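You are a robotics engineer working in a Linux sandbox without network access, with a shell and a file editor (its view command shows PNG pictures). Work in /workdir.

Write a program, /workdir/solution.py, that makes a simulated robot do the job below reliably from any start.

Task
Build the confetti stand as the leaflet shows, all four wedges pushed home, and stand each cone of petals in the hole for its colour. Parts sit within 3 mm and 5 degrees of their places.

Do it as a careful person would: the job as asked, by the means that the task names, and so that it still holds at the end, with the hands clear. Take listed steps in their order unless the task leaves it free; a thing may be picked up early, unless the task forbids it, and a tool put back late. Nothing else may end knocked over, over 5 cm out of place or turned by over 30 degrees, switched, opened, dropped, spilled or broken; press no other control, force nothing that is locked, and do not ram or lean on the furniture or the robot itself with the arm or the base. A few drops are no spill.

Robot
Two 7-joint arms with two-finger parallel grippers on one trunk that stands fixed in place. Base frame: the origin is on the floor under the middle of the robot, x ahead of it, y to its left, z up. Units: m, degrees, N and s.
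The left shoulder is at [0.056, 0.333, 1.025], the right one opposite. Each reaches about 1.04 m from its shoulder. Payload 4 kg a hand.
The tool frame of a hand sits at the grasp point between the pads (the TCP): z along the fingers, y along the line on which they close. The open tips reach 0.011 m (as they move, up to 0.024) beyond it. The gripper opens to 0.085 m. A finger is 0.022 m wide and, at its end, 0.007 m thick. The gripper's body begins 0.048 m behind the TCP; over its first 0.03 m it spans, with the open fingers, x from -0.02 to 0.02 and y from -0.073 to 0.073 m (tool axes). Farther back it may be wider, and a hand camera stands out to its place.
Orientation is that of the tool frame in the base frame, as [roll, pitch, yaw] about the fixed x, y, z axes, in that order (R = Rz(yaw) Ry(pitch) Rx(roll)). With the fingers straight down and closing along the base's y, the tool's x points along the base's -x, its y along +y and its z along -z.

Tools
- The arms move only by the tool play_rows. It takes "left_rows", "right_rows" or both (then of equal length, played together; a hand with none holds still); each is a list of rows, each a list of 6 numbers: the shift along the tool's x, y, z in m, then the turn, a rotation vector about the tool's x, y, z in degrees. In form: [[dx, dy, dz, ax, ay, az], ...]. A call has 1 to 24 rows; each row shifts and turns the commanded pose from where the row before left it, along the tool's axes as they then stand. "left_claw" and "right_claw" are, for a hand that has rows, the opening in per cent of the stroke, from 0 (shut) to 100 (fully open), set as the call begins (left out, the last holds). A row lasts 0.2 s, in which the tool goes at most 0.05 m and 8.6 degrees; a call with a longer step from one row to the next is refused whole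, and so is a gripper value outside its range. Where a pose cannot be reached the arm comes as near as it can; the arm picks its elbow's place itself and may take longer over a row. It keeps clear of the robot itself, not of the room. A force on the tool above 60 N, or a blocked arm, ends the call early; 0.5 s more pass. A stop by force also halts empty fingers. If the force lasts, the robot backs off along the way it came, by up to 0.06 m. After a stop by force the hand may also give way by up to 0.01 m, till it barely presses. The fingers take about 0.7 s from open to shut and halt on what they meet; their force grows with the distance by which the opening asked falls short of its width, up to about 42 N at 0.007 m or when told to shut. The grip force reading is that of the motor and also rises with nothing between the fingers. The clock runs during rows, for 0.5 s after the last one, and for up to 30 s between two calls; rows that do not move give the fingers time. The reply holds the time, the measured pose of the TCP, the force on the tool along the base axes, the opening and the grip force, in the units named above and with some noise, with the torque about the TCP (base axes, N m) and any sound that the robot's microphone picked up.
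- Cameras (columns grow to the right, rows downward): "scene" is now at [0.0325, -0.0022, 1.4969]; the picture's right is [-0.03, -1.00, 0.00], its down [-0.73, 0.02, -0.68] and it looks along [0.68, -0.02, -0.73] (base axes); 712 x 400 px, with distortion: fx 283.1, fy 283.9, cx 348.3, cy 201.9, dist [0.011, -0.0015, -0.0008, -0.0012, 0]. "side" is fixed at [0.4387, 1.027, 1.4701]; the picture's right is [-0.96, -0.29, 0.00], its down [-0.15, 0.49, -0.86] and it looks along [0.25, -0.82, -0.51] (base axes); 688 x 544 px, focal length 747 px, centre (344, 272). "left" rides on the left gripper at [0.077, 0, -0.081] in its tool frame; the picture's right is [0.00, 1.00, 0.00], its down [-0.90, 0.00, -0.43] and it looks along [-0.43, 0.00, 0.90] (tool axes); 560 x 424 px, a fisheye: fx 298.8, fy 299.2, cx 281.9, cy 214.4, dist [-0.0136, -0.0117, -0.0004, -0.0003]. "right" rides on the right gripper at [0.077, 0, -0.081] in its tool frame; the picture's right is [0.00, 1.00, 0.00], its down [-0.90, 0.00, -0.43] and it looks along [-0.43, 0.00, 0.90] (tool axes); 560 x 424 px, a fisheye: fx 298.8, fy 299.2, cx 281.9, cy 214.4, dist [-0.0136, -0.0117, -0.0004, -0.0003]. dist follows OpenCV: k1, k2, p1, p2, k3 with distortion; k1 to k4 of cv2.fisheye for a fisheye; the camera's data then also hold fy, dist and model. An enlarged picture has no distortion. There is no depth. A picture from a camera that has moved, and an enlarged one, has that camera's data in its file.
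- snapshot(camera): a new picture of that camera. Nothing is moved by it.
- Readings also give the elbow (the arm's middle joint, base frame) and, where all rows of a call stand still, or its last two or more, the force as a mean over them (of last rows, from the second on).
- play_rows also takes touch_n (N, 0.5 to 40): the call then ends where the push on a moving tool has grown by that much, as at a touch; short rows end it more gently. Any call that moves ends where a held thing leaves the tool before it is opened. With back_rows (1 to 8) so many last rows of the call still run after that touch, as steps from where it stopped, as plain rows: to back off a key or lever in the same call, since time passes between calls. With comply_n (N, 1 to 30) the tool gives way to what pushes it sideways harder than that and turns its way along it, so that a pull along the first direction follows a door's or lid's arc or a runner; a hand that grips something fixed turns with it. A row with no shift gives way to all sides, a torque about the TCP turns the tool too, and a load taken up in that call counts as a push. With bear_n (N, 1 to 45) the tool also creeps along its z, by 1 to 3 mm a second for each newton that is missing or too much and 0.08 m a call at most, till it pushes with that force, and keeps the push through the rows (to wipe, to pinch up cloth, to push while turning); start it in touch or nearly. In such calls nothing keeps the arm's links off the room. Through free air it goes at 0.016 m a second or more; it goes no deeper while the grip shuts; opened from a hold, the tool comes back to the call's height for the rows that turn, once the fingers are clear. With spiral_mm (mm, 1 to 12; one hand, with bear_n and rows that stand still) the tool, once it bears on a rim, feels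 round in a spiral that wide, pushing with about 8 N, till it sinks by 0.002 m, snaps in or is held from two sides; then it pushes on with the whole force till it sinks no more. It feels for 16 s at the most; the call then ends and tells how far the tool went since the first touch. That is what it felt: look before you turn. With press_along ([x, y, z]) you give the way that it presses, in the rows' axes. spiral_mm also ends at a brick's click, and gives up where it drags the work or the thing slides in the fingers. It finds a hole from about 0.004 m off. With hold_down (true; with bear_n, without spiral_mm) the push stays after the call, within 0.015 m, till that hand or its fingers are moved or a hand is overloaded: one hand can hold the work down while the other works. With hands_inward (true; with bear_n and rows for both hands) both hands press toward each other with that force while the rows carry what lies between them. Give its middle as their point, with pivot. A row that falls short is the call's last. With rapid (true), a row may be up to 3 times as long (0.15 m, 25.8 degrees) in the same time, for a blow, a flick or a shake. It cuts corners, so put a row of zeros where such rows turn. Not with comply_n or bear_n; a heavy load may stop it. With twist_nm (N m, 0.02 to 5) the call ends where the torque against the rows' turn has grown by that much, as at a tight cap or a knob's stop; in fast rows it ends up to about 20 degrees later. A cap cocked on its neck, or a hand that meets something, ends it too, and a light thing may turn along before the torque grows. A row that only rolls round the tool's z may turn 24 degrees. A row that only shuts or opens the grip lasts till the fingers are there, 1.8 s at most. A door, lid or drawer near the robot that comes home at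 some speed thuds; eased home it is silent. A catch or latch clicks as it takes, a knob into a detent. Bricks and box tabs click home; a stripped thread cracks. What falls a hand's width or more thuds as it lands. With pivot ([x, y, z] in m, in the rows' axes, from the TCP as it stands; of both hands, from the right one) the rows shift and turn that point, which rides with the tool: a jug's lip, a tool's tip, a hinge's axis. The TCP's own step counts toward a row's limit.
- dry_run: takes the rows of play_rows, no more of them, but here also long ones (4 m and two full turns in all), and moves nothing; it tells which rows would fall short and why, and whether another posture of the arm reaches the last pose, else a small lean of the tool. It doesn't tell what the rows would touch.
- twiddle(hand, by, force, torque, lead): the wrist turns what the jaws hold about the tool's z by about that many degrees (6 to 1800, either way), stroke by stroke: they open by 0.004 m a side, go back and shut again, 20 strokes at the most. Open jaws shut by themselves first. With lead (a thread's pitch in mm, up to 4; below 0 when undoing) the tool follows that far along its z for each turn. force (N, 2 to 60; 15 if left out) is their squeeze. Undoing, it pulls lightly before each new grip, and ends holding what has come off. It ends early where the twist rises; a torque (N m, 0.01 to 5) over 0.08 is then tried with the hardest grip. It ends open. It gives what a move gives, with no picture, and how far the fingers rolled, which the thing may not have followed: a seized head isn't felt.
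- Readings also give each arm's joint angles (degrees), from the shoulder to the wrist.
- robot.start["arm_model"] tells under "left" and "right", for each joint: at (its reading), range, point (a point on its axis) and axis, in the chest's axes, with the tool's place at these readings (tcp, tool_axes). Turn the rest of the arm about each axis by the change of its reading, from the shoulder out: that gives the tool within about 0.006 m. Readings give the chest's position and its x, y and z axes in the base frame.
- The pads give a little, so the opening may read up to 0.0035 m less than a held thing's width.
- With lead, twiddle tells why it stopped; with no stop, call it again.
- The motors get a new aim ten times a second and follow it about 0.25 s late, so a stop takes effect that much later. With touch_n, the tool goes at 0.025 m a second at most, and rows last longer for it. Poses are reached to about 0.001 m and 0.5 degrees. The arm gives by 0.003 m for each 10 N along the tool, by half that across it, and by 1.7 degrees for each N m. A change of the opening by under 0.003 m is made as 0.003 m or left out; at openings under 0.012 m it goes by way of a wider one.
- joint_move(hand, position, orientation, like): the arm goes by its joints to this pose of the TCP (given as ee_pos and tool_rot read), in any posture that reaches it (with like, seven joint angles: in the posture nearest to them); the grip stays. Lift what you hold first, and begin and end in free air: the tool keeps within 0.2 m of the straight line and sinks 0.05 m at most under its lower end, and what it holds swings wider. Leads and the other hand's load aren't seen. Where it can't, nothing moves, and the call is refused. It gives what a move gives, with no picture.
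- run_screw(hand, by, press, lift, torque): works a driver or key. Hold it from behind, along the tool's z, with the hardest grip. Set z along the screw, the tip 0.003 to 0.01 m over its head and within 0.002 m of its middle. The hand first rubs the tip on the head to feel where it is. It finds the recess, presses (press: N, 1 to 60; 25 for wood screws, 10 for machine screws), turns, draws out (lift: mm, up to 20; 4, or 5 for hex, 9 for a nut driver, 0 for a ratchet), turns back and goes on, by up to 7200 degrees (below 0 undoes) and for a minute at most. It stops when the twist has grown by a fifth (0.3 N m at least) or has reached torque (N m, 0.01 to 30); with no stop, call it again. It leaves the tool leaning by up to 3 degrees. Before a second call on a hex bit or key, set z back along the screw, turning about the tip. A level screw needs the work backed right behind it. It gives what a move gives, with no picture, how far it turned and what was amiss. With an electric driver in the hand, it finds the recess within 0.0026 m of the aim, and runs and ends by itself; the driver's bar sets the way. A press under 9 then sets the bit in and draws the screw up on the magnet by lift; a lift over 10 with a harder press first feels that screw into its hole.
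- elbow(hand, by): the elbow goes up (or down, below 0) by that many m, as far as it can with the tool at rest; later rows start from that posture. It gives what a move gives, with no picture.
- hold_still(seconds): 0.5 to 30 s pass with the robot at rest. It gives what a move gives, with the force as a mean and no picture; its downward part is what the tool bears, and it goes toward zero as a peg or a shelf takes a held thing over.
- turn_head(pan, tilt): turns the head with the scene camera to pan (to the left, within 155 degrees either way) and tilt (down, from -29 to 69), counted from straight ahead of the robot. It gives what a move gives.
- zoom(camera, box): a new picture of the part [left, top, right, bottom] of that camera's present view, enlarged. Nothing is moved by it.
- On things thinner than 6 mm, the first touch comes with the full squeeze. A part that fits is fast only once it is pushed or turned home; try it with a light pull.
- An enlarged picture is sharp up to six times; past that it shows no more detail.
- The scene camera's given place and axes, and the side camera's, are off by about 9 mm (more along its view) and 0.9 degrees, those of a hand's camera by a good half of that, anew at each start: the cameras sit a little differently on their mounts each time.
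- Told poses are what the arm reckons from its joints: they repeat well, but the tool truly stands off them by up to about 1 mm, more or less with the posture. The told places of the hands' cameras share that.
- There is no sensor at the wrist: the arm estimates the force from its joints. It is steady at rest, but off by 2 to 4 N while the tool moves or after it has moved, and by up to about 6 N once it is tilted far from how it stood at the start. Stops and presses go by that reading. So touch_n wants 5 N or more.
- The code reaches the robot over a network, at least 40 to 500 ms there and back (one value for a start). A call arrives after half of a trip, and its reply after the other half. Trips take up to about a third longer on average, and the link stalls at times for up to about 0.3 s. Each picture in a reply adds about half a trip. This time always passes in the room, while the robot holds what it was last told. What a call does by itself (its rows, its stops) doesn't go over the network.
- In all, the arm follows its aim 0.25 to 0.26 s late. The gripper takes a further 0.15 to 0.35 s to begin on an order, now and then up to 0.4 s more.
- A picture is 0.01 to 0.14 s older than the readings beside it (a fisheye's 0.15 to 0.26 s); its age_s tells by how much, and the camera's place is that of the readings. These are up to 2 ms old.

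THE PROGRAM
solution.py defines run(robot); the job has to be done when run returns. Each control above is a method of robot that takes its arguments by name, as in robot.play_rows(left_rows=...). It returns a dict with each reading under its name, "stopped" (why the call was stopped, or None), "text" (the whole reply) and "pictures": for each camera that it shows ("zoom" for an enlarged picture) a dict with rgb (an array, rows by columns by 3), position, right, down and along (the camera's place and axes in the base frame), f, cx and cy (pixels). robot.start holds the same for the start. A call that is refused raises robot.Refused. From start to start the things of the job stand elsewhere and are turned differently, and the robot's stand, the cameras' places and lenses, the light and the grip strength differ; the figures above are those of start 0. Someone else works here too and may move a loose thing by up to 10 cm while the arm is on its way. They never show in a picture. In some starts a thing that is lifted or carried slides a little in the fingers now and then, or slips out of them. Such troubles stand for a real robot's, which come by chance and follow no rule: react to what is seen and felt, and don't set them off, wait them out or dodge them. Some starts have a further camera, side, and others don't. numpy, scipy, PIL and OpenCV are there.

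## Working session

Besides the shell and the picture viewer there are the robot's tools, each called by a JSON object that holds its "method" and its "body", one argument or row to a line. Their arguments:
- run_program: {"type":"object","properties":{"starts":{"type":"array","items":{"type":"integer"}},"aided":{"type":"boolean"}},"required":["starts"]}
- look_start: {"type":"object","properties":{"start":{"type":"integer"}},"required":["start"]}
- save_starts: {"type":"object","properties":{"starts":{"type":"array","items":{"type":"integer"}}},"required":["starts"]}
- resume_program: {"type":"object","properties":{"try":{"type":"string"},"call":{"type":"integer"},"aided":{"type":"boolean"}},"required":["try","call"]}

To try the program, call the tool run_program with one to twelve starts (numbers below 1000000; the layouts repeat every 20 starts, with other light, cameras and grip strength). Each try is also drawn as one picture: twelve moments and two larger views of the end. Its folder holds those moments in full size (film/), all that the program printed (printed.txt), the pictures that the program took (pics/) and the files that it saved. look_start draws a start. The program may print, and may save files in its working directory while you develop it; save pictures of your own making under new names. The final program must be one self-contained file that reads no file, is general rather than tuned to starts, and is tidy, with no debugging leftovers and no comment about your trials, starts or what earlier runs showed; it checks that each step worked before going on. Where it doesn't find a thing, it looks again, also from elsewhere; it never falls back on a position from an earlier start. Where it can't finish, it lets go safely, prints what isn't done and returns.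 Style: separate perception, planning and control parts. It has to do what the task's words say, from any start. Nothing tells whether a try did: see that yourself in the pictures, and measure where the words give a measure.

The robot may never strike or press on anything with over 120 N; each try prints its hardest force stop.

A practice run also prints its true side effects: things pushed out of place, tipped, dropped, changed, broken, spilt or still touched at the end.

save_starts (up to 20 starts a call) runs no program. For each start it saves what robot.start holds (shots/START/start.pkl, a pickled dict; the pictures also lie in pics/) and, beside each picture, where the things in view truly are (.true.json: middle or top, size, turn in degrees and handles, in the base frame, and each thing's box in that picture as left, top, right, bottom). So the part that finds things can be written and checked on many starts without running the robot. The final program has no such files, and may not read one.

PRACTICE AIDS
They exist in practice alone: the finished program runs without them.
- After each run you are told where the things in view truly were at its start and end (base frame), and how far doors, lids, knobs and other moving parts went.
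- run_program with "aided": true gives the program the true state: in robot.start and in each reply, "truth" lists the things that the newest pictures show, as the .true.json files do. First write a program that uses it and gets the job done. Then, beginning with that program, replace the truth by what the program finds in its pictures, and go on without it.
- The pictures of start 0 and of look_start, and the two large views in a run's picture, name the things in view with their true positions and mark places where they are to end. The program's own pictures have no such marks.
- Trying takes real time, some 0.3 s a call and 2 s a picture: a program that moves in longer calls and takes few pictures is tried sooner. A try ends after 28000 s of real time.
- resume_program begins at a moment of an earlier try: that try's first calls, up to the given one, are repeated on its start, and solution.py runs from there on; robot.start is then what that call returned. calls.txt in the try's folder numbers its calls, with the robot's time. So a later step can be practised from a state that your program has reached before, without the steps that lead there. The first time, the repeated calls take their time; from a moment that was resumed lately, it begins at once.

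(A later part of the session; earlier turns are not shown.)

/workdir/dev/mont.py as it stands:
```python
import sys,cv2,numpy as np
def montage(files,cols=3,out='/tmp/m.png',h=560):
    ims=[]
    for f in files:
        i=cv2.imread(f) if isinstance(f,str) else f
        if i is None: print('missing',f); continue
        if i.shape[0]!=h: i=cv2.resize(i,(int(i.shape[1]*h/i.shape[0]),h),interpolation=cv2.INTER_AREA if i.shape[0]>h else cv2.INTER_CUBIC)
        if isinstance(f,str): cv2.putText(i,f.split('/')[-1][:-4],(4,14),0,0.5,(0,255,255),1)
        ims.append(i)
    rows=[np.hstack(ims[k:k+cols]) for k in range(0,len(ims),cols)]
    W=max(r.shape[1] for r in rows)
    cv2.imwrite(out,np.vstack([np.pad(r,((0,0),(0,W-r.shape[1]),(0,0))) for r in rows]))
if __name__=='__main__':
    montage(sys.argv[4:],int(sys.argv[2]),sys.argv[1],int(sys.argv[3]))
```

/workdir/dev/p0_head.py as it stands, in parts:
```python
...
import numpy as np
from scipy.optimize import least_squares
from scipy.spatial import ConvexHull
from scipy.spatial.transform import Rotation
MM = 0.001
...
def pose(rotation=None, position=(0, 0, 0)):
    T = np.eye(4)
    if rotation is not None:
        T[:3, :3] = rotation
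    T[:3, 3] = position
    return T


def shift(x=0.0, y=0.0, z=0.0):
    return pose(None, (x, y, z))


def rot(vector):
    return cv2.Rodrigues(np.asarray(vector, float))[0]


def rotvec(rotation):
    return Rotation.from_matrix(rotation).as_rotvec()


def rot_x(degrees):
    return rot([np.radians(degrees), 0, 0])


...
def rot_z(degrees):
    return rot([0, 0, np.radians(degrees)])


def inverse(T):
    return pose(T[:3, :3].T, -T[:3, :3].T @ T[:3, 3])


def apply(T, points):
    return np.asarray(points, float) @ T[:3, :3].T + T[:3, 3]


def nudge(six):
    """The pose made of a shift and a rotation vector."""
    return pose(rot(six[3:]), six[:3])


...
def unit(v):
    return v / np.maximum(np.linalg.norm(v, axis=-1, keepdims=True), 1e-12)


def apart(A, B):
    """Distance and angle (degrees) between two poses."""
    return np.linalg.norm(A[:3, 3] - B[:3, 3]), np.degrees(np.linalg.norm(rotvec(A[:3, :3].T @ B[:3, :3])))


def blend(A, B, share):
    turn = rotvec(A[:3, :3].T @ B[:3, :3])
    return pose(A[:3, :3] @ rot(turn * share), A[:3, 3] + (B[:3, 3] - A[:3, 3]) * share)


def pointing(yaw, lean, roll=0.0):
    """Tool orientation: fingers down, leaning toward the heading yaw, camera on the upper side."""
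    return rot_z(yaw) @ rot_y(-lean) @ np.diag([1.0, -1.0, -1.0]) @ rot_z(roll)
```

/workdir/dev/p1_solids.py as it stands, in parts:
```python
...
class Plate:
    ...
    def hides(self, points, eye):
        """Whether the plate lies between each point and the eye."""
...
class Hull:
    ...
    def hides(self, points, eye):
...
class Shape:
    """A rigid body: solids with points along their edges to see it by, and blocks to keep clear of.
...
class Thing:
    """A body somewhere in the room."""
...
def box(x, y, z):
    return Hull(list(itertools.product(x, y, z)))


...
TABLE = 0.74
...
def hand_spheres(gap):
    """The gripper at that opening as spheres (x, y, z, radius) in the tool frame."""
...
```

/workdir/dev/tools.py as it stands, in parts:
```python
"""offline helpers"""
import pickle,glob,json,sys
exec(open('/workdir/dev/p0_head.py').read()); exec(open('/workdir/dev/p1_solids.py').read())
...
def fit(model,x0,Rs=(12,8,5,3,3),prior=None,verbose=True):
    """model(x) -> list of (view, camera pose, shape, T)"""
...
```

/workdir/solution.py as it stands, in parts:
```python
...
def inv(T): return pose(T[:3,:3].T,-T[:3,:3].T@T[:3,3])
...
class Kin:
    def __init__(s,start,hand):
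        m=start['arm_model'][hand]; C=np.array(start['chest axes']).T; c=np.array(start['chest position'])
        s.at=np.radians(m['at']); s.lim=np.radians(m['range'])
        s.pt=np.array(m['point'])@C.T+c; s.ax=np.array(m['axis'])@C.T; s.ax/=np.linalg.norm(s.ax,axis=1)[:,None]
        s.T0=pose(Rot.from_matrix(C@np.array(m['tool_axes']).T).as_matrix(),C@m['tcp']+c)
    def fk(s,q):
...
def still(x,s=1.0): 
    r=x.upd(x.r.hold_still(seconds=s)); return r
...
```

```bash
cd /workdir/dev; cat > p2_perception.py <<'E'


# ======================================================================================
# Perception: pictures, and fitting models to their edges
# ======================================================================================

def camera_pose(picture):
    axes = np.array([picture[key] for key in ("right", "down", "along")]).T
    return pose(Rotation.from_matrix(axes).as_matrix(), picture["position"])


def sight_lengths(eye, rays, spheres):
    """How far each ray from the eye goes before one of the spheres blocks it."""
    middles = spheres[:, :3] - eye
    slack = np.sum(middles ** 2, 1) - (spheres[:, 3] + MM) ** 2
    along = rays @ middles[slack > 0].T
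    return np.where(along > np.sqrt(slack[slack > 0]), along, np.inf).min(1, initial=np.inf)


class View:
    """An enlarged picture, the place of its camera, and how far it sees past the robot."""
    CELL, BORDER, DIRECTIONS = 6, 5, 8

    def __init__(self, camera, picture, mount, robot_spheres):
        self.camera, self.rgb = camera, picture["rgb"]
        self.T = camera_pose(picture) @ mount
        self.f, self.centre = picture["f"], np.array([picture["cx"], picture["cy"]]) - 0.5
        self.size = np.array(self.rgb.shape[1::-1])
        cells = np.stack(np.meshgrid(*(np.arange(self.CELL / 2, n + self.CELL, self.CELL) for n in self.size)), -1)
        lengths = sight_lengths(self.T[:3, 3], self.rays(cells.reshape(-1, 2)), robot_spheres)
        self.sight = cv2.erode(lengths.reshape(cells.shape[:2]).astype(np.float32), np.ones((3, 3)))
        self.cache = {}

    def rays(self, pixels):
        return unit(np.c_[(pixels - self.centre) / self.f, np.ones(len(pixels))]) @ self.T[:3, :3].T

    def project(self, points):
        local = apply(inverse(self.T), points)
        return local[..., :2] / np.maximum(local[..., 2:], MM) * self.f + self.centre

    def range(self, points):
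        return np.linalg.norm(points - self.T[:3, 3], axis=-1)

    def shows(self, points):
        """Whether each point is in the picture and not behind the robot."""
        pixels = self.project(points)
        inside = np.all((pixels > self.BORDER) & (pixels < self.size - 1 - self.BORDER), 1)
        cells = (np.clip(pixels, 0, self.size - 1) // self.CELL).astype(int)
        return inside & (self.range(points) < self.sight[cells[:, 1], cells[:, 0]])

    def sample(self, pixels, blur=1):
        """The colours at an array of rows of pixels."""
        if blur not in self.cache:
            self.cache[blur] = cv2.GaussianBlur(self.rgb.astype(np.float32), (0, 0), 0.7 * blur)
        return cv2.remap(self.cache[blur], pixels.astype(np.float32), None, cv2.INTER_LINEAR,
                         borderMode=cv2.BORDER_REPLICATE)

    def nearness(self, tolerance):
        """By direction, row and column: the nearness to an edge that runs that way, less what chance gives."""
        if ("nearness", tolerance) not in self.cache:
            image = cv2.GaussianBlur(np.log(self.rgb.astype(np.float32) + 25), (0, 0), 1.0) * 1000
            dx, dy = cv2.Sobel(image, -1, 1, 0), cv2.Sobel(image, -1, 0, 1)
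            strongest = np.argmax(dx ** 2 + dy ** 2, 2)[..., None]
            dx, dy = (np.take_along_axis(d, strongest, 2)[..., 0] for d in (dx, dy))
            floor = max(160.0, 2.5 * np.median(np.hypot(dx, dy)))
            edges = cv2.Canny(dx.astype(np.int16), dy.astype(np.int16), floor, 1.8 * floor, L2gradient=True) > 0
            turns = np.arctan2(dx, -dy) / np.pi * self.DIRECTIONS
            maps = []
            for k in range(self.DIRECTIONS):
                alike = np.abs((turns - k + self.DIRECTIONS / 2) % self.DIRECTIONS - self.DIRECTIONS / 2) < 0.9
                distance = cv2.distanceTransform((~(edges & alike)).astype(np.uint8), cv2.DIST_L2, 3)
                near = np.exp(-0.5 * np.minimum(distance / tolerance, 10) ** 2)
                maps.append(near - 0.8 * cv2.blur(near, (12 * tolerance,) * 2))
            self.cache["nearness", tolerance] = np.pad(maps, ((0, 0), (1, 1), (1, 1)))
        return self.cache["nearness", tolerance]


def visible_edges(view, thing, scenery, limit):
    """Points on the thing's edges that the view should show (thing's frame), their pixels and their directions."""
    shape = thing.shape
    to_eye = unit(apply(inverse(thing.T), view.T[:3, 3]) - shape.points)
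    a, b = np.sum(to_eye * shape.face_a, 1), np.sum(to_eye * shape.face_b, 1)
    sharp = np.sum(shape.face_a * shape.face_b, 1) < 0.9
    chosen = np.flatnonzero(np.where(sharp, np.maximum(a, b) > 0.05, a * b < 0))
    chosen = chosen[view.shows(apply(thing.T, shape.points[chosen]))][:limit]
    lifted = apply(thing.T, shape.points[chosen] + unit(shape.face_a[chosen] + shape.face_b[chosen]) * 0.3 * MM)
    for other in scenery:
        if len(chosen):
            clear = ~other.shape.hides(other.T, lifted, view.T[:3, 3])
            chosen, lifted = chosen[clear], lifted[clear]
    points = shape.points[chosen]
    pixels = view.project(apply(thing.T, points))
    return points, pixels, unit(view.project(apply(thing.T, points + shape.tangents[chosen] * 0.1 * MM)) - pixels)


class Match:
    """The edges that a view shows within some reach of a thing's model, each as a plane through the camera."""

    def __init__(self, view, thing, scenery, reach):
        self.view, self.thing = view, thing
        self.points, pixels, runs = visible_edges(view, thing, scenery, 400)
        self.count = len(self.points)
        if not self.count:
            return
        self.pixel = np.median(view.range(apply(thing.T, self.points))) / view.f
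        self.noise = np.hypot(0.3 * self.pixel, 0.12 * MM)
        width = max(reach / self.pixel, 2.5)
        stride = int(2 ** max(0, np.ceil(np.log2(width / 12))))
        steps = np.arange(-round(width / stride) - 2, round(width / stride) + 3) * stride
        across = np.c_[-runs[:, 1], runs[:, 0]]
        lines = pixels[:, None] + steps[:, None] * across[:, None]
        profiles = np.mean([view.sample(lines + k * stride * runs[:, None], stride) for k in range(-2, 3)], 0)
        slopes = np.linalg.norm(profiles[:, 2:] - profiles[:, :-2], axis=2) \
            / (np.linalg.norm(profiles.mean(1), axis=1, keepdims=True) + 40)
        inner = slopes[:, 1:-1]
        peaks = np.where((inner >= slopes[:, :-2]) & (inner >= slopes[:, 2:]), inner, 0)
        best = np.argmax(np.sqrt(peaks) * np.exp(-0.5 * (steps[2:-2] / (0.7 * width)) ** 2), 1)
        before, at, after = (slopes[np.arange(self.count), best + k] for k in range(3))
        fine = np.clip(0.5 * (before - after) / np.minimum(before - 2 * at + after, -1e-9), -1, 1)
        found = pixels + (steps[2:-2][best] + fine * stride)[:, None] * across
        self.planes = unit(np.c_[across, -np.sum(across * (found - view.centre), 1) / view.f])
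        self.strength = np.clip((peaks[np.arange(self.count), best] - 0.015) / 0.045, 0, 1)

    def misses(self):
        return np.sum(apply(inverse(self.view.T) @ self.thing.T, self.points) * self.planes, 1)

    def hits(self):
        return np.sum(np.minimum(2 * self.strength, 1) * (np.abs(self.misses()) < 2.5 * self.noise))


class Freedom:
    """A way in which things or views may move together in a fit.

    The spread is what is expected along and about the axes of the frame (mm and degrees; 0 locks an axis).
    The frame is anything with a pose T; left out, each item moves in its own.
    """

    def __init__(self, items, spread, frame=None):
        self.items, self.frame = list(items), frame
        self.spread = np.r_[np.array(spread[:3]) * MM, np.radians(spread[3:])]
        self.used, self.moved = np.zeros(6), np.eye(4)

    def slopes(self, match):
        """How the misses of a match change with each of the six axes."""
        slopes = np.zeros((match.count, 6))
        for item, sign in ((match.thing, 1), (match.view, -1)):
            if item in self.items:
                to_frame = inverse((self.frame or item).T)
                normals = match.planes @ (to_frame @ match.view.T)[:3, :3].T
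                slopes += sign * np.c_[normals, np.cross(apply(to_frame @ match.thing.T, match.points), normals)]
        return slopes * self.spread

    def move(self, step):
        change = nudge(step * self.spread)
        self.used, self.moved = self.used + step, self.moved @ change
        for item, frame in [(item, (self.frame or item).T) for item in self.items]:
            item.T = frame @ change @ inverse(frame) @ item.T


def adjust(views, things, freedoms, scenery, reaches=(4, 2.5, 1.5, 0.8)):
    """Moves the freedoms till the things' edges lie on those in the views, looking ever less far (mm) for them.

    Returns for each thing the share of its edge points that lie on an edge, and how many are in sight.
    """
    scenery = list(dict.fromkeys([*things, *scenery]))
    matches = []
    for reach in reaches:
        matches = [Match(view, thing, scenery, reach * MM) for view in views for thing in things]
        matches = [match for match in matches if match.count]
        for _ in range(3 if freedoms else 0):
            curvature = np.eye(6 * len(freedoms))
            pull = -np.concatenate([freedom.used for freedom in freedoms])
            for match in matches:
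                misses = match.misses()
                slopes = np.hstack([freedom.slopes(match) for freedom in freedoms])
                trust = 1 / (1 + (misses / max(0.5 * reach * MM, 2.5 * match.noise)) ** 2) ** 2
                weights = match.strength * trust * min(0.3, 40 / match.count) / match.noise ** 2
                curvature += slopes.T @ (slopes * weights[:, None])
                pull -= slopes.T @ (weights * misses)
            for freedom, step in zip(freedoms, np.linalg.solve(curvature, pull).reshape(-1, 6)):
                freedom.move(step)
    counts = {thing: sum(match.count for match in matches if match.thing is thing) for thing in things}
    return {thing: (sum(match.hits() for match in matches if match.thing is thing) / max(count, 1), count)
            for thing, count in counts.items()}


def search(views, things, frame, span, turn, tolerance, scenery=()):
    """Tries the things all over the xy plane of a frame and turned about its z, as far as span (m) and turn (degrees).

    Returns the best moves with their scores, the best first.
    """
    line = np.linspace(-span, span, 2 * round(span / tolerance) + 1)
    offsets = np.array([(x, y, 0) for x in line for y in line]) @ frame[:3, :3].T
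    radius = max(np.linalg.norm(thing.corners - frame[:3, 3], axis=1).max() for thing in things)
    found = []
    for angle in np.linspace(-turn, turn, 2 * round(np.radians(turn) * radius / (1.6 * tolerance)) + 1):
        move = frame @ pose(rot_z(angle)) @ inverse(frame)
        turned = [Thing(thing.name, thing.shape, move @ thing.T) for thing in things]
        total, count = np.zeros(len(offsets)), 0
        for view in views:
            nearness = view.nearness(max(1, round(0.7 * tolerance * view.f / view.range(frame[:3, 3]))))
            for thing in turned:
                points, _, runs = visible_edges(view, thing, [*turned, *scenery], max(30, 240 // len(things)))
                ways = np.round(np.arctan2(runs[:, 1], runs[:, 0]) / np.pi * view.DIRECTIONS).astype(int)
                pixels = view.project(apply(thing.T, points) + offsets[:, None])
                pixels = np.clip(pixels + 1.5, 0, view.size + 1).astype(int)
                total += nearness[ways % view.DIRECTIONS, pixels[..., 1], pixels[..., 0]].sum(1)
                count += len(points)
        best = np.argmax(total)
        found.append((total[best] / (count + 20), pose(None, offsets[best]) @ move))
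    return sorted(found, key=lambda entry: -entry[0])
E
cat > p3_planning.py <<'E'


# ======================================================================================
# Planning
# ======================================================================================

REST = np.radians([0, 40, 0, 70, 0, 40, 0])          # the posture that all others keep close to
HOME = {name: pose(pointing(0, 20), (0.42, y, 1.08)) for name, y in (("left", 0.45), ("right", -0.45))}
HAND_CAMERA = pose(np.array([[0, 1, 0], [-0.9027, 0, -0.4303], [-0.4303, 0, 0.9027]]).T, (0.0767, 0, -0.0812))
TABLE_TOP = Thing("table", Shape([box((-400, 400), (-700, 700), (-40, 0))], spacing=500), shift(0.87, 0, TABLE))


class Chain:
    """The joints of one arm."""

    def __init__(self, start, name):
        model = start["arm_model"][name]
        chest = pose(np.array(start["chest axes"]).T, start["chest position"])
        self.zero, self.limits = np.radians(model["at"]), np.radians(model["range"])
        self.points, self.axes = apply(chest, model["point"]), unit(np.array(model["axis"]) @ chest[:3, :3].T)
        self.tool = chest @ pose(Rotation.from_matrix(np.array(model["tool_axes"]).T).as_matrix(), model["tcp"])

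    def forward(self, q):
        """The tool's pose, and a point on each joint's axis with that axis."""
        T, points, axes = np.eye(4), [], []
        for point, axis, angle in zip(self.points, self.axes, q - self.zero):
            points.append(apply(T, point))
            axes.append(T[:3, :3] @ axis)
            turn = rot(axis * angle)
            T = T @ pose(turn, point - turn @ point)
        return T @ self.tool, np.array(points), np.array(axes)

    def solve(self, goal, q, rounds=6, relaxing=0):
        """The joint angles for a pose, by least motion from q and drawn to REST at first; None if out of reach."""
        for i in range(rounds):
            T, points, axes = self.forward(q)
            miss = np.r_[goal[:3, 3] - T[:3, 3], 0.3 * rotvec(goal[:3, :3] @ T[:3, :3].T)]
            if i >= relaxing and np.linalg.norm(miss) < 0.5 * MM:
                inside = np.all(q > self.limits[:, 0] + 0.05) and np.all(q < self.limits[:, 1] - 0.05)
                return q if inside and q[3] > np.radians(14) else None
            slopes = np.vstack([np.cross(axes, T[:3, 3] - points).T, 0.3 * axes.T])
            solver = slopes.T @ np.linalg.inv(slopes @ slopes.T + 1e-4 * np.eye(6))
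            step = solver @ miss + (i < relaxing) * (np.eye(7) - solver @ slopes) @ (REST - q) * 0.3
            q = np.clip(q + step * min(1, 0.4 / np.abs(step).max()), *self.limits.T)
        return None

    def posture(self, goal):
        return self.solve(goal, REST, 30, 15)

    def follow(self, q, poses):
        """The postures along a path that starts from q; None if the arm can't follow it."""
        postures = []
        for T in poses:
            last, q = q, self.solve(T, q)
            if q is None or np.abs(q - last).max() > 0.6:
                return None
            postures.append(q)
        return postures

    def spheres(self, q):
        """The arm from the shoulder to the gripper's body as spheres."""
        T, points, _ = self.forward(q)
        knots = [points[1], points[3], points[5], apply(T, (0, 0, -0.11))]
        middles = np.vstack([np.linspace(a, b, n) for a, b, n in zip(knots, knots[1:], (11, 9, 6))])
        return np.c_[middles, np.repeat([0.056, 0.05, 0.046], (11, 9, 6))]


def placed(T, spheres):
    return np.c_[apply(T, spheres[:, :3]), spheres[:, 3]]


def distances(spheres, thing):
    """How far each sphere is from the blocks of a thing."""
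    shape = thing.shape
    local = apply(inverse(thing.T), spheres[:, :3])
    found = np.linalg.norm(local - shape.middle, axis=1) - shape.radius - spheres[:, 3]
    near = found < 0.05
    beyond = np.abs(local[near, None] - shape.block_middles) - shape.block_halves
    sideways = beyond[..., :2] + shape.block_rounding[:, None]
    sideways = np.linalg.norm(np.maximum(sideways, 0), axis=2) + np.minimum(sideways.max(2), 0) - shape.block_rounding
    both = np.stack([sideways, beyond[..., 2]], 2)
    found[near] = (np.linalg.norm(np.maximum(both, 0), axis=2) + np.minimum(both.max(2), 0)).min(1) - spheres[near, 3]
    return found


def stride(start, end, step=0.045, turn=8.0):
    """The rows of a straight move that starts and ends gently."""
    distance, angle = apart(start, end)
    length = max(distance / step, angle / turn)
    for count in itertools.count(1):
        speeds = np.minimum(1, np.minimum(np.arange(1, count + 1), np.arange(count, 0, -1)) * 0.4)
        if speeds.sum() >= length:
            return [blend(start, end, share) for share in np.cumsum(speeds) / speeds.sum()]


def looking(target, heading, down, distance, roll=0.0):
    """The tool pose from which its camera sees the target just over the fingers."""
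    sight = rot_x(12) @ (0, 0, 1)
    tool = pose(pointing(heading, 90 - down + 25.5 - 12))
    ray = (tool @ HAND_CAMERA)[:3, :3] @ sight
    tool[:3, :3] = rot(ray * np.radians(roll)) @ tool[:3, :3]
    tool[:3, 3] = np.asarray(target) - distance * ray - tool[:3, :3] @ HAND_CAMERA[:3, 3]
    return tool


class Planner:
    """Finds poses and routes that keep an arm and its load clear of the things and of the other arm."""
    MARGIN, ARMS_APART = 0.02, 0.015

    def __init__(self, arms, things):
        self.arms, self.things = arms, things
        self.random = np.random.default_rng(0)

    def other(self, arm):
        return next(other for other in self.arms if other is not arm)

    def room(self, arm, poses, postures, gap, load=None, ignore=(), alone=False):
        """The clearance at each pose. The load is a shape with its pose in the tool frame."""
        hand = hand_spheres(gap)
        if load is not None:
            skin = apply(load[1], load[0].skin())
            hand = np.vstack([hand, np.c_[skin, np.zeros(len(skin))]])
        spheres = np.vstack([np.vstack([placed(T, hand), arm.chain.spheres(q)]) for T, q in zip(poses, postures)])
        obstacles = [thing for thing in [TABLE_TOP, *self.things] if thing is not arm.held and thing not in ignore]
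        room = np.min([distances(spheres, thing) for thing in obstacles], 0)
        if not alone:
            body = self.other(arm).spheres()
            near = np.flatnonzero(np.all((spheres[:, :3] > body[:, :3].min(0) - 0.16)
                                         & (spheres[:, :3] < body[:, :3].max(0) + 0.16), 1))
            between = (cdist(spheres[near, :3], body[:, :3]) - body[:, 3]).min(1) - spheres[near, 3]
            room[near] = np.minimum(room[near], between - self.ARMS_APART)
        return room.reshape(len(poses), -1).min(1)

    def clearance(self, arm, poses, gap, load=None, ignore=(), alone=True):
        """The least clearance at some poses that follow each other closely; -1 if one is out of reach."""
        first = arm.chain.posture(poses[0])
        postures = None if first is None else arm.chain.follow(first, poses)
        return -1.0 if postures is None else self.room(arm, poses, postures, gap, load, ignore, alone).min()

    def route(self, arm, goal, step):
        """The rows of a clear way from where the arm is to the goal; None if there is none."""
        load = None if arm.held is None else (arm.held.shape, arm.grip)
        for vias in self._detours(arm, goal):
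            knots = [arm.T, *vias, goal]
            poses = [T for a, b in zip(knots, knots[1:]) for T in stride(a, b, step)]
            postures = arm.chain.follow(arm.q, poses)
            if postures is None:
                continue
            room = self.room(arm, [arm.T, *poses], [arm.q, *postures], arm.gap, load)
            gone = np.cumsum([apart(a, b)[0] for a, b in zip([arm.T, *poses], poses)])
            wanted = np.minimum(room[0] + 0.1 * gone, room[-1] + 0.1 * (gone[-1] - gone)) - 2 * MM
            if np.all(room[1:] >= np.minimum(wanted, self.MARGIN)):
                return poses
        return None

    def _detours(self, arm, goal):
        start = arm.T
        yield []
        for height in max(start[2, 3], goal[2, 3]) + np.array([0.0, 0.04, 0.09, 0.15]):
            for back in (0, 0.06):
                ends = [T @ shift(z=-back) for T in (start, goal)]
                over = [shift(z=max(0, height - T[2, 3])) @ T for T in ends]
                knots = [start, ends[0], *over, ends[1], goal]
                yield [b for a, b in zip(knots, knots[1:-1]) if apart(a, b)[0] > 2 * MM and apart(b, goal)[0] > 2 * MM]
        for attempt in range(60):
            ends = [pose(None, self.random.uniform((-0.08, -0.03, 0), (0, 0.03, 0.14))) @ T for T in (start, goal)]
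            middle = blend(blend(start, goal, self.random.uniform(0.3, 0.7)), HOME[arm.name], self.random.uniform())
            yield [ends[0], middle, ends[1]] if attempt % 2 else ends

    def viewpoint(self, arm, target, choices, eyes=()):
        """The first of the choices (heading, angle down, distance) from which the arm has a free sight of the target
        and leaves that of the other eyes free."""
        for choice in choices:
            T = looking(target, *choice)
            q = arm.chain.posture(T)
            if q is None or self.room(arm, [T], [q], arm.gap)[0] < self.MARGIN:
                continue
            body = np.vstack([placed(T, hand_spheres(arm.gap)), arm.chain.spheres(q)])
            sights = [((T @ HAND_CAMERA)[:3, 3], self.other(arm).spheres()), *((eye, body) for eye in eyes)]
            if all(sight_lengths(eye, unit(target - eye)[None], spheres + (0, 0, 0, 0.008))[0]
                   > np.linalg.norm(target - eye) for eye, spheres in sights):
                return T
        return None
E
cat > p4_control.py <<'E'


# ======================================================================================
# Control
# ======================================================================================

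STROKE = 0.085


class Mishap(Exception):
    """A step did not go as planned."""


class Arm:
    """One arm's latest readings, and what it holds."""

    def __init__(self, name, start):
        self.name, self.chain = name, Chain(start, name)
        self.offset = np.eye(4)                      # from the told pose to the one that the pictures show
        self.held, self.grip = None, None
        self.read(start)
        self.aim = self.told

    def read(self, reply):
        reading = {key[len(self.name) + 1:]: value for key, value in reply.items() if key.startswith(self.name)}
        self.told = pose(Rotation.from_euler("xyz", reading["tool_rot"], degrees=True).as_matrix(), reading["ee_pos"])
        self.q, self.gap = np.radians(reading["joint angles"]), reading["finger_gap"]
        self.force = np.array(reading["ft_force"])
        self.set_offset(self.offset)

    def set_offset(self, offset):
        self.offset, self.T = offset, offset @ self.told
        if self.held is not None:
            self.held.T = self.T @ self.grip

    def hold(self, thing):
        self.held, self.grip = thing, None if thing is None else inverse(self.T) @ thing.T

    def spheres(self):
        return np.vstack([placed(self.T, hand_spheres(self.gap)), self.chain.spheres(self.q)])


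class Machine:
    """Moves the arms and takes pictures."""

    def __init__(self, robot, things):
        self.robot = robot
        self.left, self.right = self.arms = [Arm(name, robot.start) for name in ("left", "right")]
        self.planner = Planner(self.arms, things)
        self.lenses = {name: robot.start["pictures"][name] for name in ("scene", "left", "right")}
        self.mounts = {name: np.eye(4) for name in self.lenses}

    def _read(self, reply):
        for arm in self.arms:
            arm.read(reply)
        return reply["stopped"]

    def play(self, arm, poses, rest=0, opening=None, **options):
        """Plays one row for each pose, then some that stand still. Returns why it was stopped, or None."""
        aims = [arm.aim] + [inverse(arm.offset) @ T for T in poses]
        aims += aims[-1:] * rest
        steps = [inverse(a) @ b for a, b in zip(aims, aims[1:])]
        rows = [[*step[:3, 3].tolist(), *np.degrees(rotvec(step[:3, :3])).tolist()] for step in steps]
        if opening is not None:
            options[arm.name + "_claw"] = float(np.clip(100 * opening / STROKE, 0, 100))
        stopped = None
        for part in np.array_split(rows, -(-len(rows) // 24)):
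            stopped = stopped or self._read(self.robot.play_rows(**{arm.name + "_rows": part.tolist()}, **options))
        distance, angle = apart(aims[-1], arm.told)
        arm.aim = arm.told if stopped or distance > 0.9 * MM or angle > 0.45 else aims[-1]
        return stopped

    def line(self, arm, goal, step=0.02, **options):
        """A straight move that may be stopped."""
        return self.play(arm, stride(arm.offset @ arm.aim, goal, step, min(7.0, 300 * step)), **options)

    def go(self, arm, goal, step=0.02, **options):
        """A straight move that has to arrive."""
        self._check(arm, goal, self.line(arm, goal, step, **options))

    def _check(self, arm, goal, stopped):
        distance, angle = apart(arm.T, goal)
        if stopped or distance > 6 * MM or angle > 3:
            raise Mishap(f"the {arm.name} arm did not get there: {stopped or 'it fell short'}")

    def travel(self, arm, goal, rest=0):
        """Goes to the goal through free air, with the other arm at home if it is in the way."""
        step = 0.044 if arm.held is None else 0.032
        poses = self.planner.route(arm, goal, step)
        other = self.planner.other(arm)
        if poses is None and other.held is None and apart(other.T, HOME[other.name])[0] > 0.02:
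            way_home = self.planner.route(other, HOME[other.name], 0.044)
            if way_home is not None:
                self._check(other, HOME[other.name], self.play(other, way_home))
                poses = self.planner.route(arm, goal, step)
        if poses is None:
            raise Mishap(f"no free way for the {arm.name} arm")
        self._check(arm, goal, self.play(arm, poses, rest))

    def home(self, arm):
        """Parks the arm, and brings its joints back to their usual posture if they have drifted."""
        goal = HOME[arm.name]
        if apart(arm.T, goal)[0] > 0.01 or apart(arm.T, goal)[1] > 5:
            self.travel(arm, goal)
        usual = arm.chain.posture(goal)
        if np.abs(arm.q - usual).max() > np.radians(25):
            try:
                self._read(self.robot.joint_move(
                    hand=arm.name, position=goal[:3, 3].tolist(), like=np.degrees(usual).tolist(),
                    orientation=Rotation.from_matrix(goal[:3, :3]).as_euler("xyz", degrees=True).tolist()))
                arm.aim = arm.told
            except self.robot.Refused:
                pass

    def unwind(self, arm):
        """Lifts the hand and rolls its last joint to the middle of its range."""
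        self.go(arm, shift(z=max(0, HOME[arm.name][2, 3] - arm.T[2, 3])) @ arm.T, 0.04)
        axis = arm.chain.forward(arm.q)[2][6]
        roll = -np.degrees(arm.q[6]) * np.sign(axis @ arm.T[:3, 2])
        start = arm.offset @ arm.aim
        self.play(arm, [start @ pose(rot_z(angle)) for angle in np.linspace(0, roll, 11)[1:]])

    def fingers(self, arm, opening):
        return self.play(arm, [], rest=1, opening=opening)

    def face(self, pan, tilt):
        self._read(self.robot.turn_head(pan=pan, tilt=tilt))
        self.lenses["scene"] = self.robot.snapshot(camera="scene")["pictures"]["scene"]

    def eye(self, camera):
        """The pose of a camera."""
        if camera == "scene":
            return camera_pose(self.lenses["scene"]) @ self.mounts[camera]
        return getattr(self, camera).told @ HAND_CAMERA @ self.mounts[camera]

    def zoom(self, camera, points, margin=0.01):
        """An enlarged view of the points, or None if the camera doesn't have them in sight."""
        lens = self.lenses[camera]
        size = np.array(lens["rgb"].shape[1::-1])
        local = apply(inverse(self.eye(camera)), np.reshape(points, (-1, 3)))
        off_axis = np.arctan2(np.linalg.norm(local[:, :2], axis=1), local[:, 2])
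        spread = off_axis if lens.get("model") == "fisheye" else np.tan(np.minimum(off_axis, 1.3))
        pixels = lens["f"] * spread[:, None] * unit(local[:, :2]) + (lens["cx"], lens["cy"])
        slack = lens["f"] * margin / np.linalg.norm(local, axis=1).mean()
        low, high = np.maximum(pixels.min(0) - slack, 0), np.minimum(pixels.max(0) + slack, size)
        if np.any(high - low < 4):
            return None
        half = np.minimum(np.maximum((high - low) / 2, size / 14), size / 2)
        middle = np.clip((low + high) / 2, half, size - half)
        reply = self.robot.zoom(camera=camera, box=np.r_[np.ceil(middle - half), np.floor(middle + half)].tolist())
        return View(camera, reply["pictures"]["zoom"], self.mounts[camera],
                    np.vstack([arm.spheres() for arm in self.arms]))
E
sed -i 's/^from scipy.optimize import least_squares$//; s/^from scipy.spatial import ConvexHull$/from scipy.spatial import ConvexHull\nfrom scipy.spatial.distance import cdist/' p0_head.py; sed -i '9{/^$/d}' p0_head.py; head -16 p0_head.py
sed -i 's/^import pickle,glob,json,sys$/import pickle,glob,json,sys\nfrom scipy.optimize import least_squares/' tools.py
cat > g1.py <<'E'

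import pickle, time
def run(robot):
    things=[Thing('keepout',Shape([box((-280,280),(-600,600),(0,215))],spacing=100),shift(0.76,0,TABLE))]
    m=Machine(robot,things); t0=time.time()
    orig=m.play
    def play(arm,poses,rest=0,opening=None,**o):
        pred=arm.chain.follow(arm.q,poses) if poses else None
        s=orig(arm,poses,rest,opening,**o)
        if poses: print(arm.name,len(poses),'miss %.1f mm %.2f'%(apart(arm.T,poses[-1])[0]*1000,apart(arm.T,poses[-1])[1]),'q',np.degrees(arm.q).round(),'pred',None if pred is None else np.degrees(pred[-1]).round(),s,'%.0f'%(time.time()-t0))
        return s
    m.play=play
    for a in m.arms: m.unwind(a)
    for a in m.arms: m.home(a); print('home',np.degrees(a.q).round(),np.degrees(a.chain.posture(HOME[a.name])).round())
    m.face(0,43); out={'scene':m.lenses['scene']}
    tb=lambda x,y,z=(0.74,0.86):np.array(list(itertools.product(x,y,z)))
    out['table']=m.zoom('scene',tb((0.48,1.0),(-0.6,0.6)))
    out['mid']=m.zoom('scene',tb((0.49,0.9),(-0.2,0.2),(0.76,)))
    out['wedges']=m.zoom('scene',tb((0.49,0.72),(-0.38,-0.17),(0.75,)))
    out['rightside']=m.zoom('scene',tb((0.5,0.97),(-0.52,-0.2),(0.75,0.9)))
    out['tray']=m.zoom('scene',tb((0.52,0.85),(0.2,0.5),(0.8,0.86)))
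    out['leaf']=m.zoom('scene',tb((0.9,1.05),(0.08,0.52),(0.74,1.02)))
    things[0].shape=Shape([box((-280,280),(-600,600),(0,120))],spacing=100)
    things.append(Thing('keepout',Shape([box((-150,150),(-80,80),(0,215))],spacing=100),shift(0.8,-0.28,TABLE)))
    c=np.array([0.66,-0.01,0.76])
    for a,s in((m.right,1),(m.left,-1)):
        for i,(h,d,r) in enumerate([(70,50,0),(25,75,50),(25,75,-50),(-15,50,0)]):
            try: m.travel(a,looking(c,s*h,d,0.36,s*r),rest=3)
            except Mishap as e: print(e,i); continue
            out[a.name+str(i)]=m.zoom(a.name,tb((0.5,0.88),(-0.19,0.17),(0.76,)))
        if s<0:
            m.travel(a,looking([0.92,0.3,0.8],0,45,0.42),rest=3); out['hleaf']=m.zoom('left',tb((0.9,1.05),(0.08,0.52),(0.74,1.02)))
            m.travel(a,looking([0.68,0.35,0.85],0,70,0.3),rest=3); out['htray']=m.zoom('left',tb((0.52,0.85),(0.2,0.5),(0.8,0.86)))
        else:
            m.travel(a,looking([0.58,-0.28,0.75],0,75,0.3),rest=3); out['hwedges']=m.zoom('right',tb((0.49,0.72),(-0.38,-0.17),(0.75,)))
        m.home(a)
    out={k:(v if isinstance(v,dict) else dict(v.__dict__)) for k,v in out.items()}
    out['truth']=robot.snapshot(camera='scene').get('truth')
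    pickle.dump(out,open('survey.pkl','wb')); print('real',time.time()-t0)
E
cat p0_head.py p1_solids.py p2_perception.py p3_planning.py p4_control.py g1.py > ../solution.py; python3 -c "
import time;t=time.time();exec(open('/workdir/solution.py').read());print(time.time()-t)
T=looking([0.6,0,0.76],20,50,0.3,30); C=T@HAND_CAMERA; print(apply(inverse(C),[0.6,0,0.76]), unit(np.array([0.6,0,0.76])-C[:3,3]))"
```

```text
"""Builds the confetti stand from its leaflet and fills it with the cones of petals.

The file has five parts: geometry, models of the things, perception, planning and control,
followed by the steps of the job. Lengths are in metres unless a name or a comment says mm.
"""
import itertools

import cv2
import numpy as np

from scipy.spatial import ConvexHull
from scipy.spatial.distance import cdist
from scipy.spatial.transform import Rotation

MM = 0.001

0.4702763557434082
[ 0.         -0.06237509  0.29345173] [ 0.60419546  0.21990916 -0.76589021]
```

```bash
cd /workdir/dev; sed -i '10{/^$/d}' p0_head.py; head -14 p0_head.py | tail -8
```

```text
import cv2
import numpy as np
from scipy.spatial import ConvexHull
from scipy.spatial.distance import cdist
from scipy.spatial.transform import Rotation

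MM = 0.001
```

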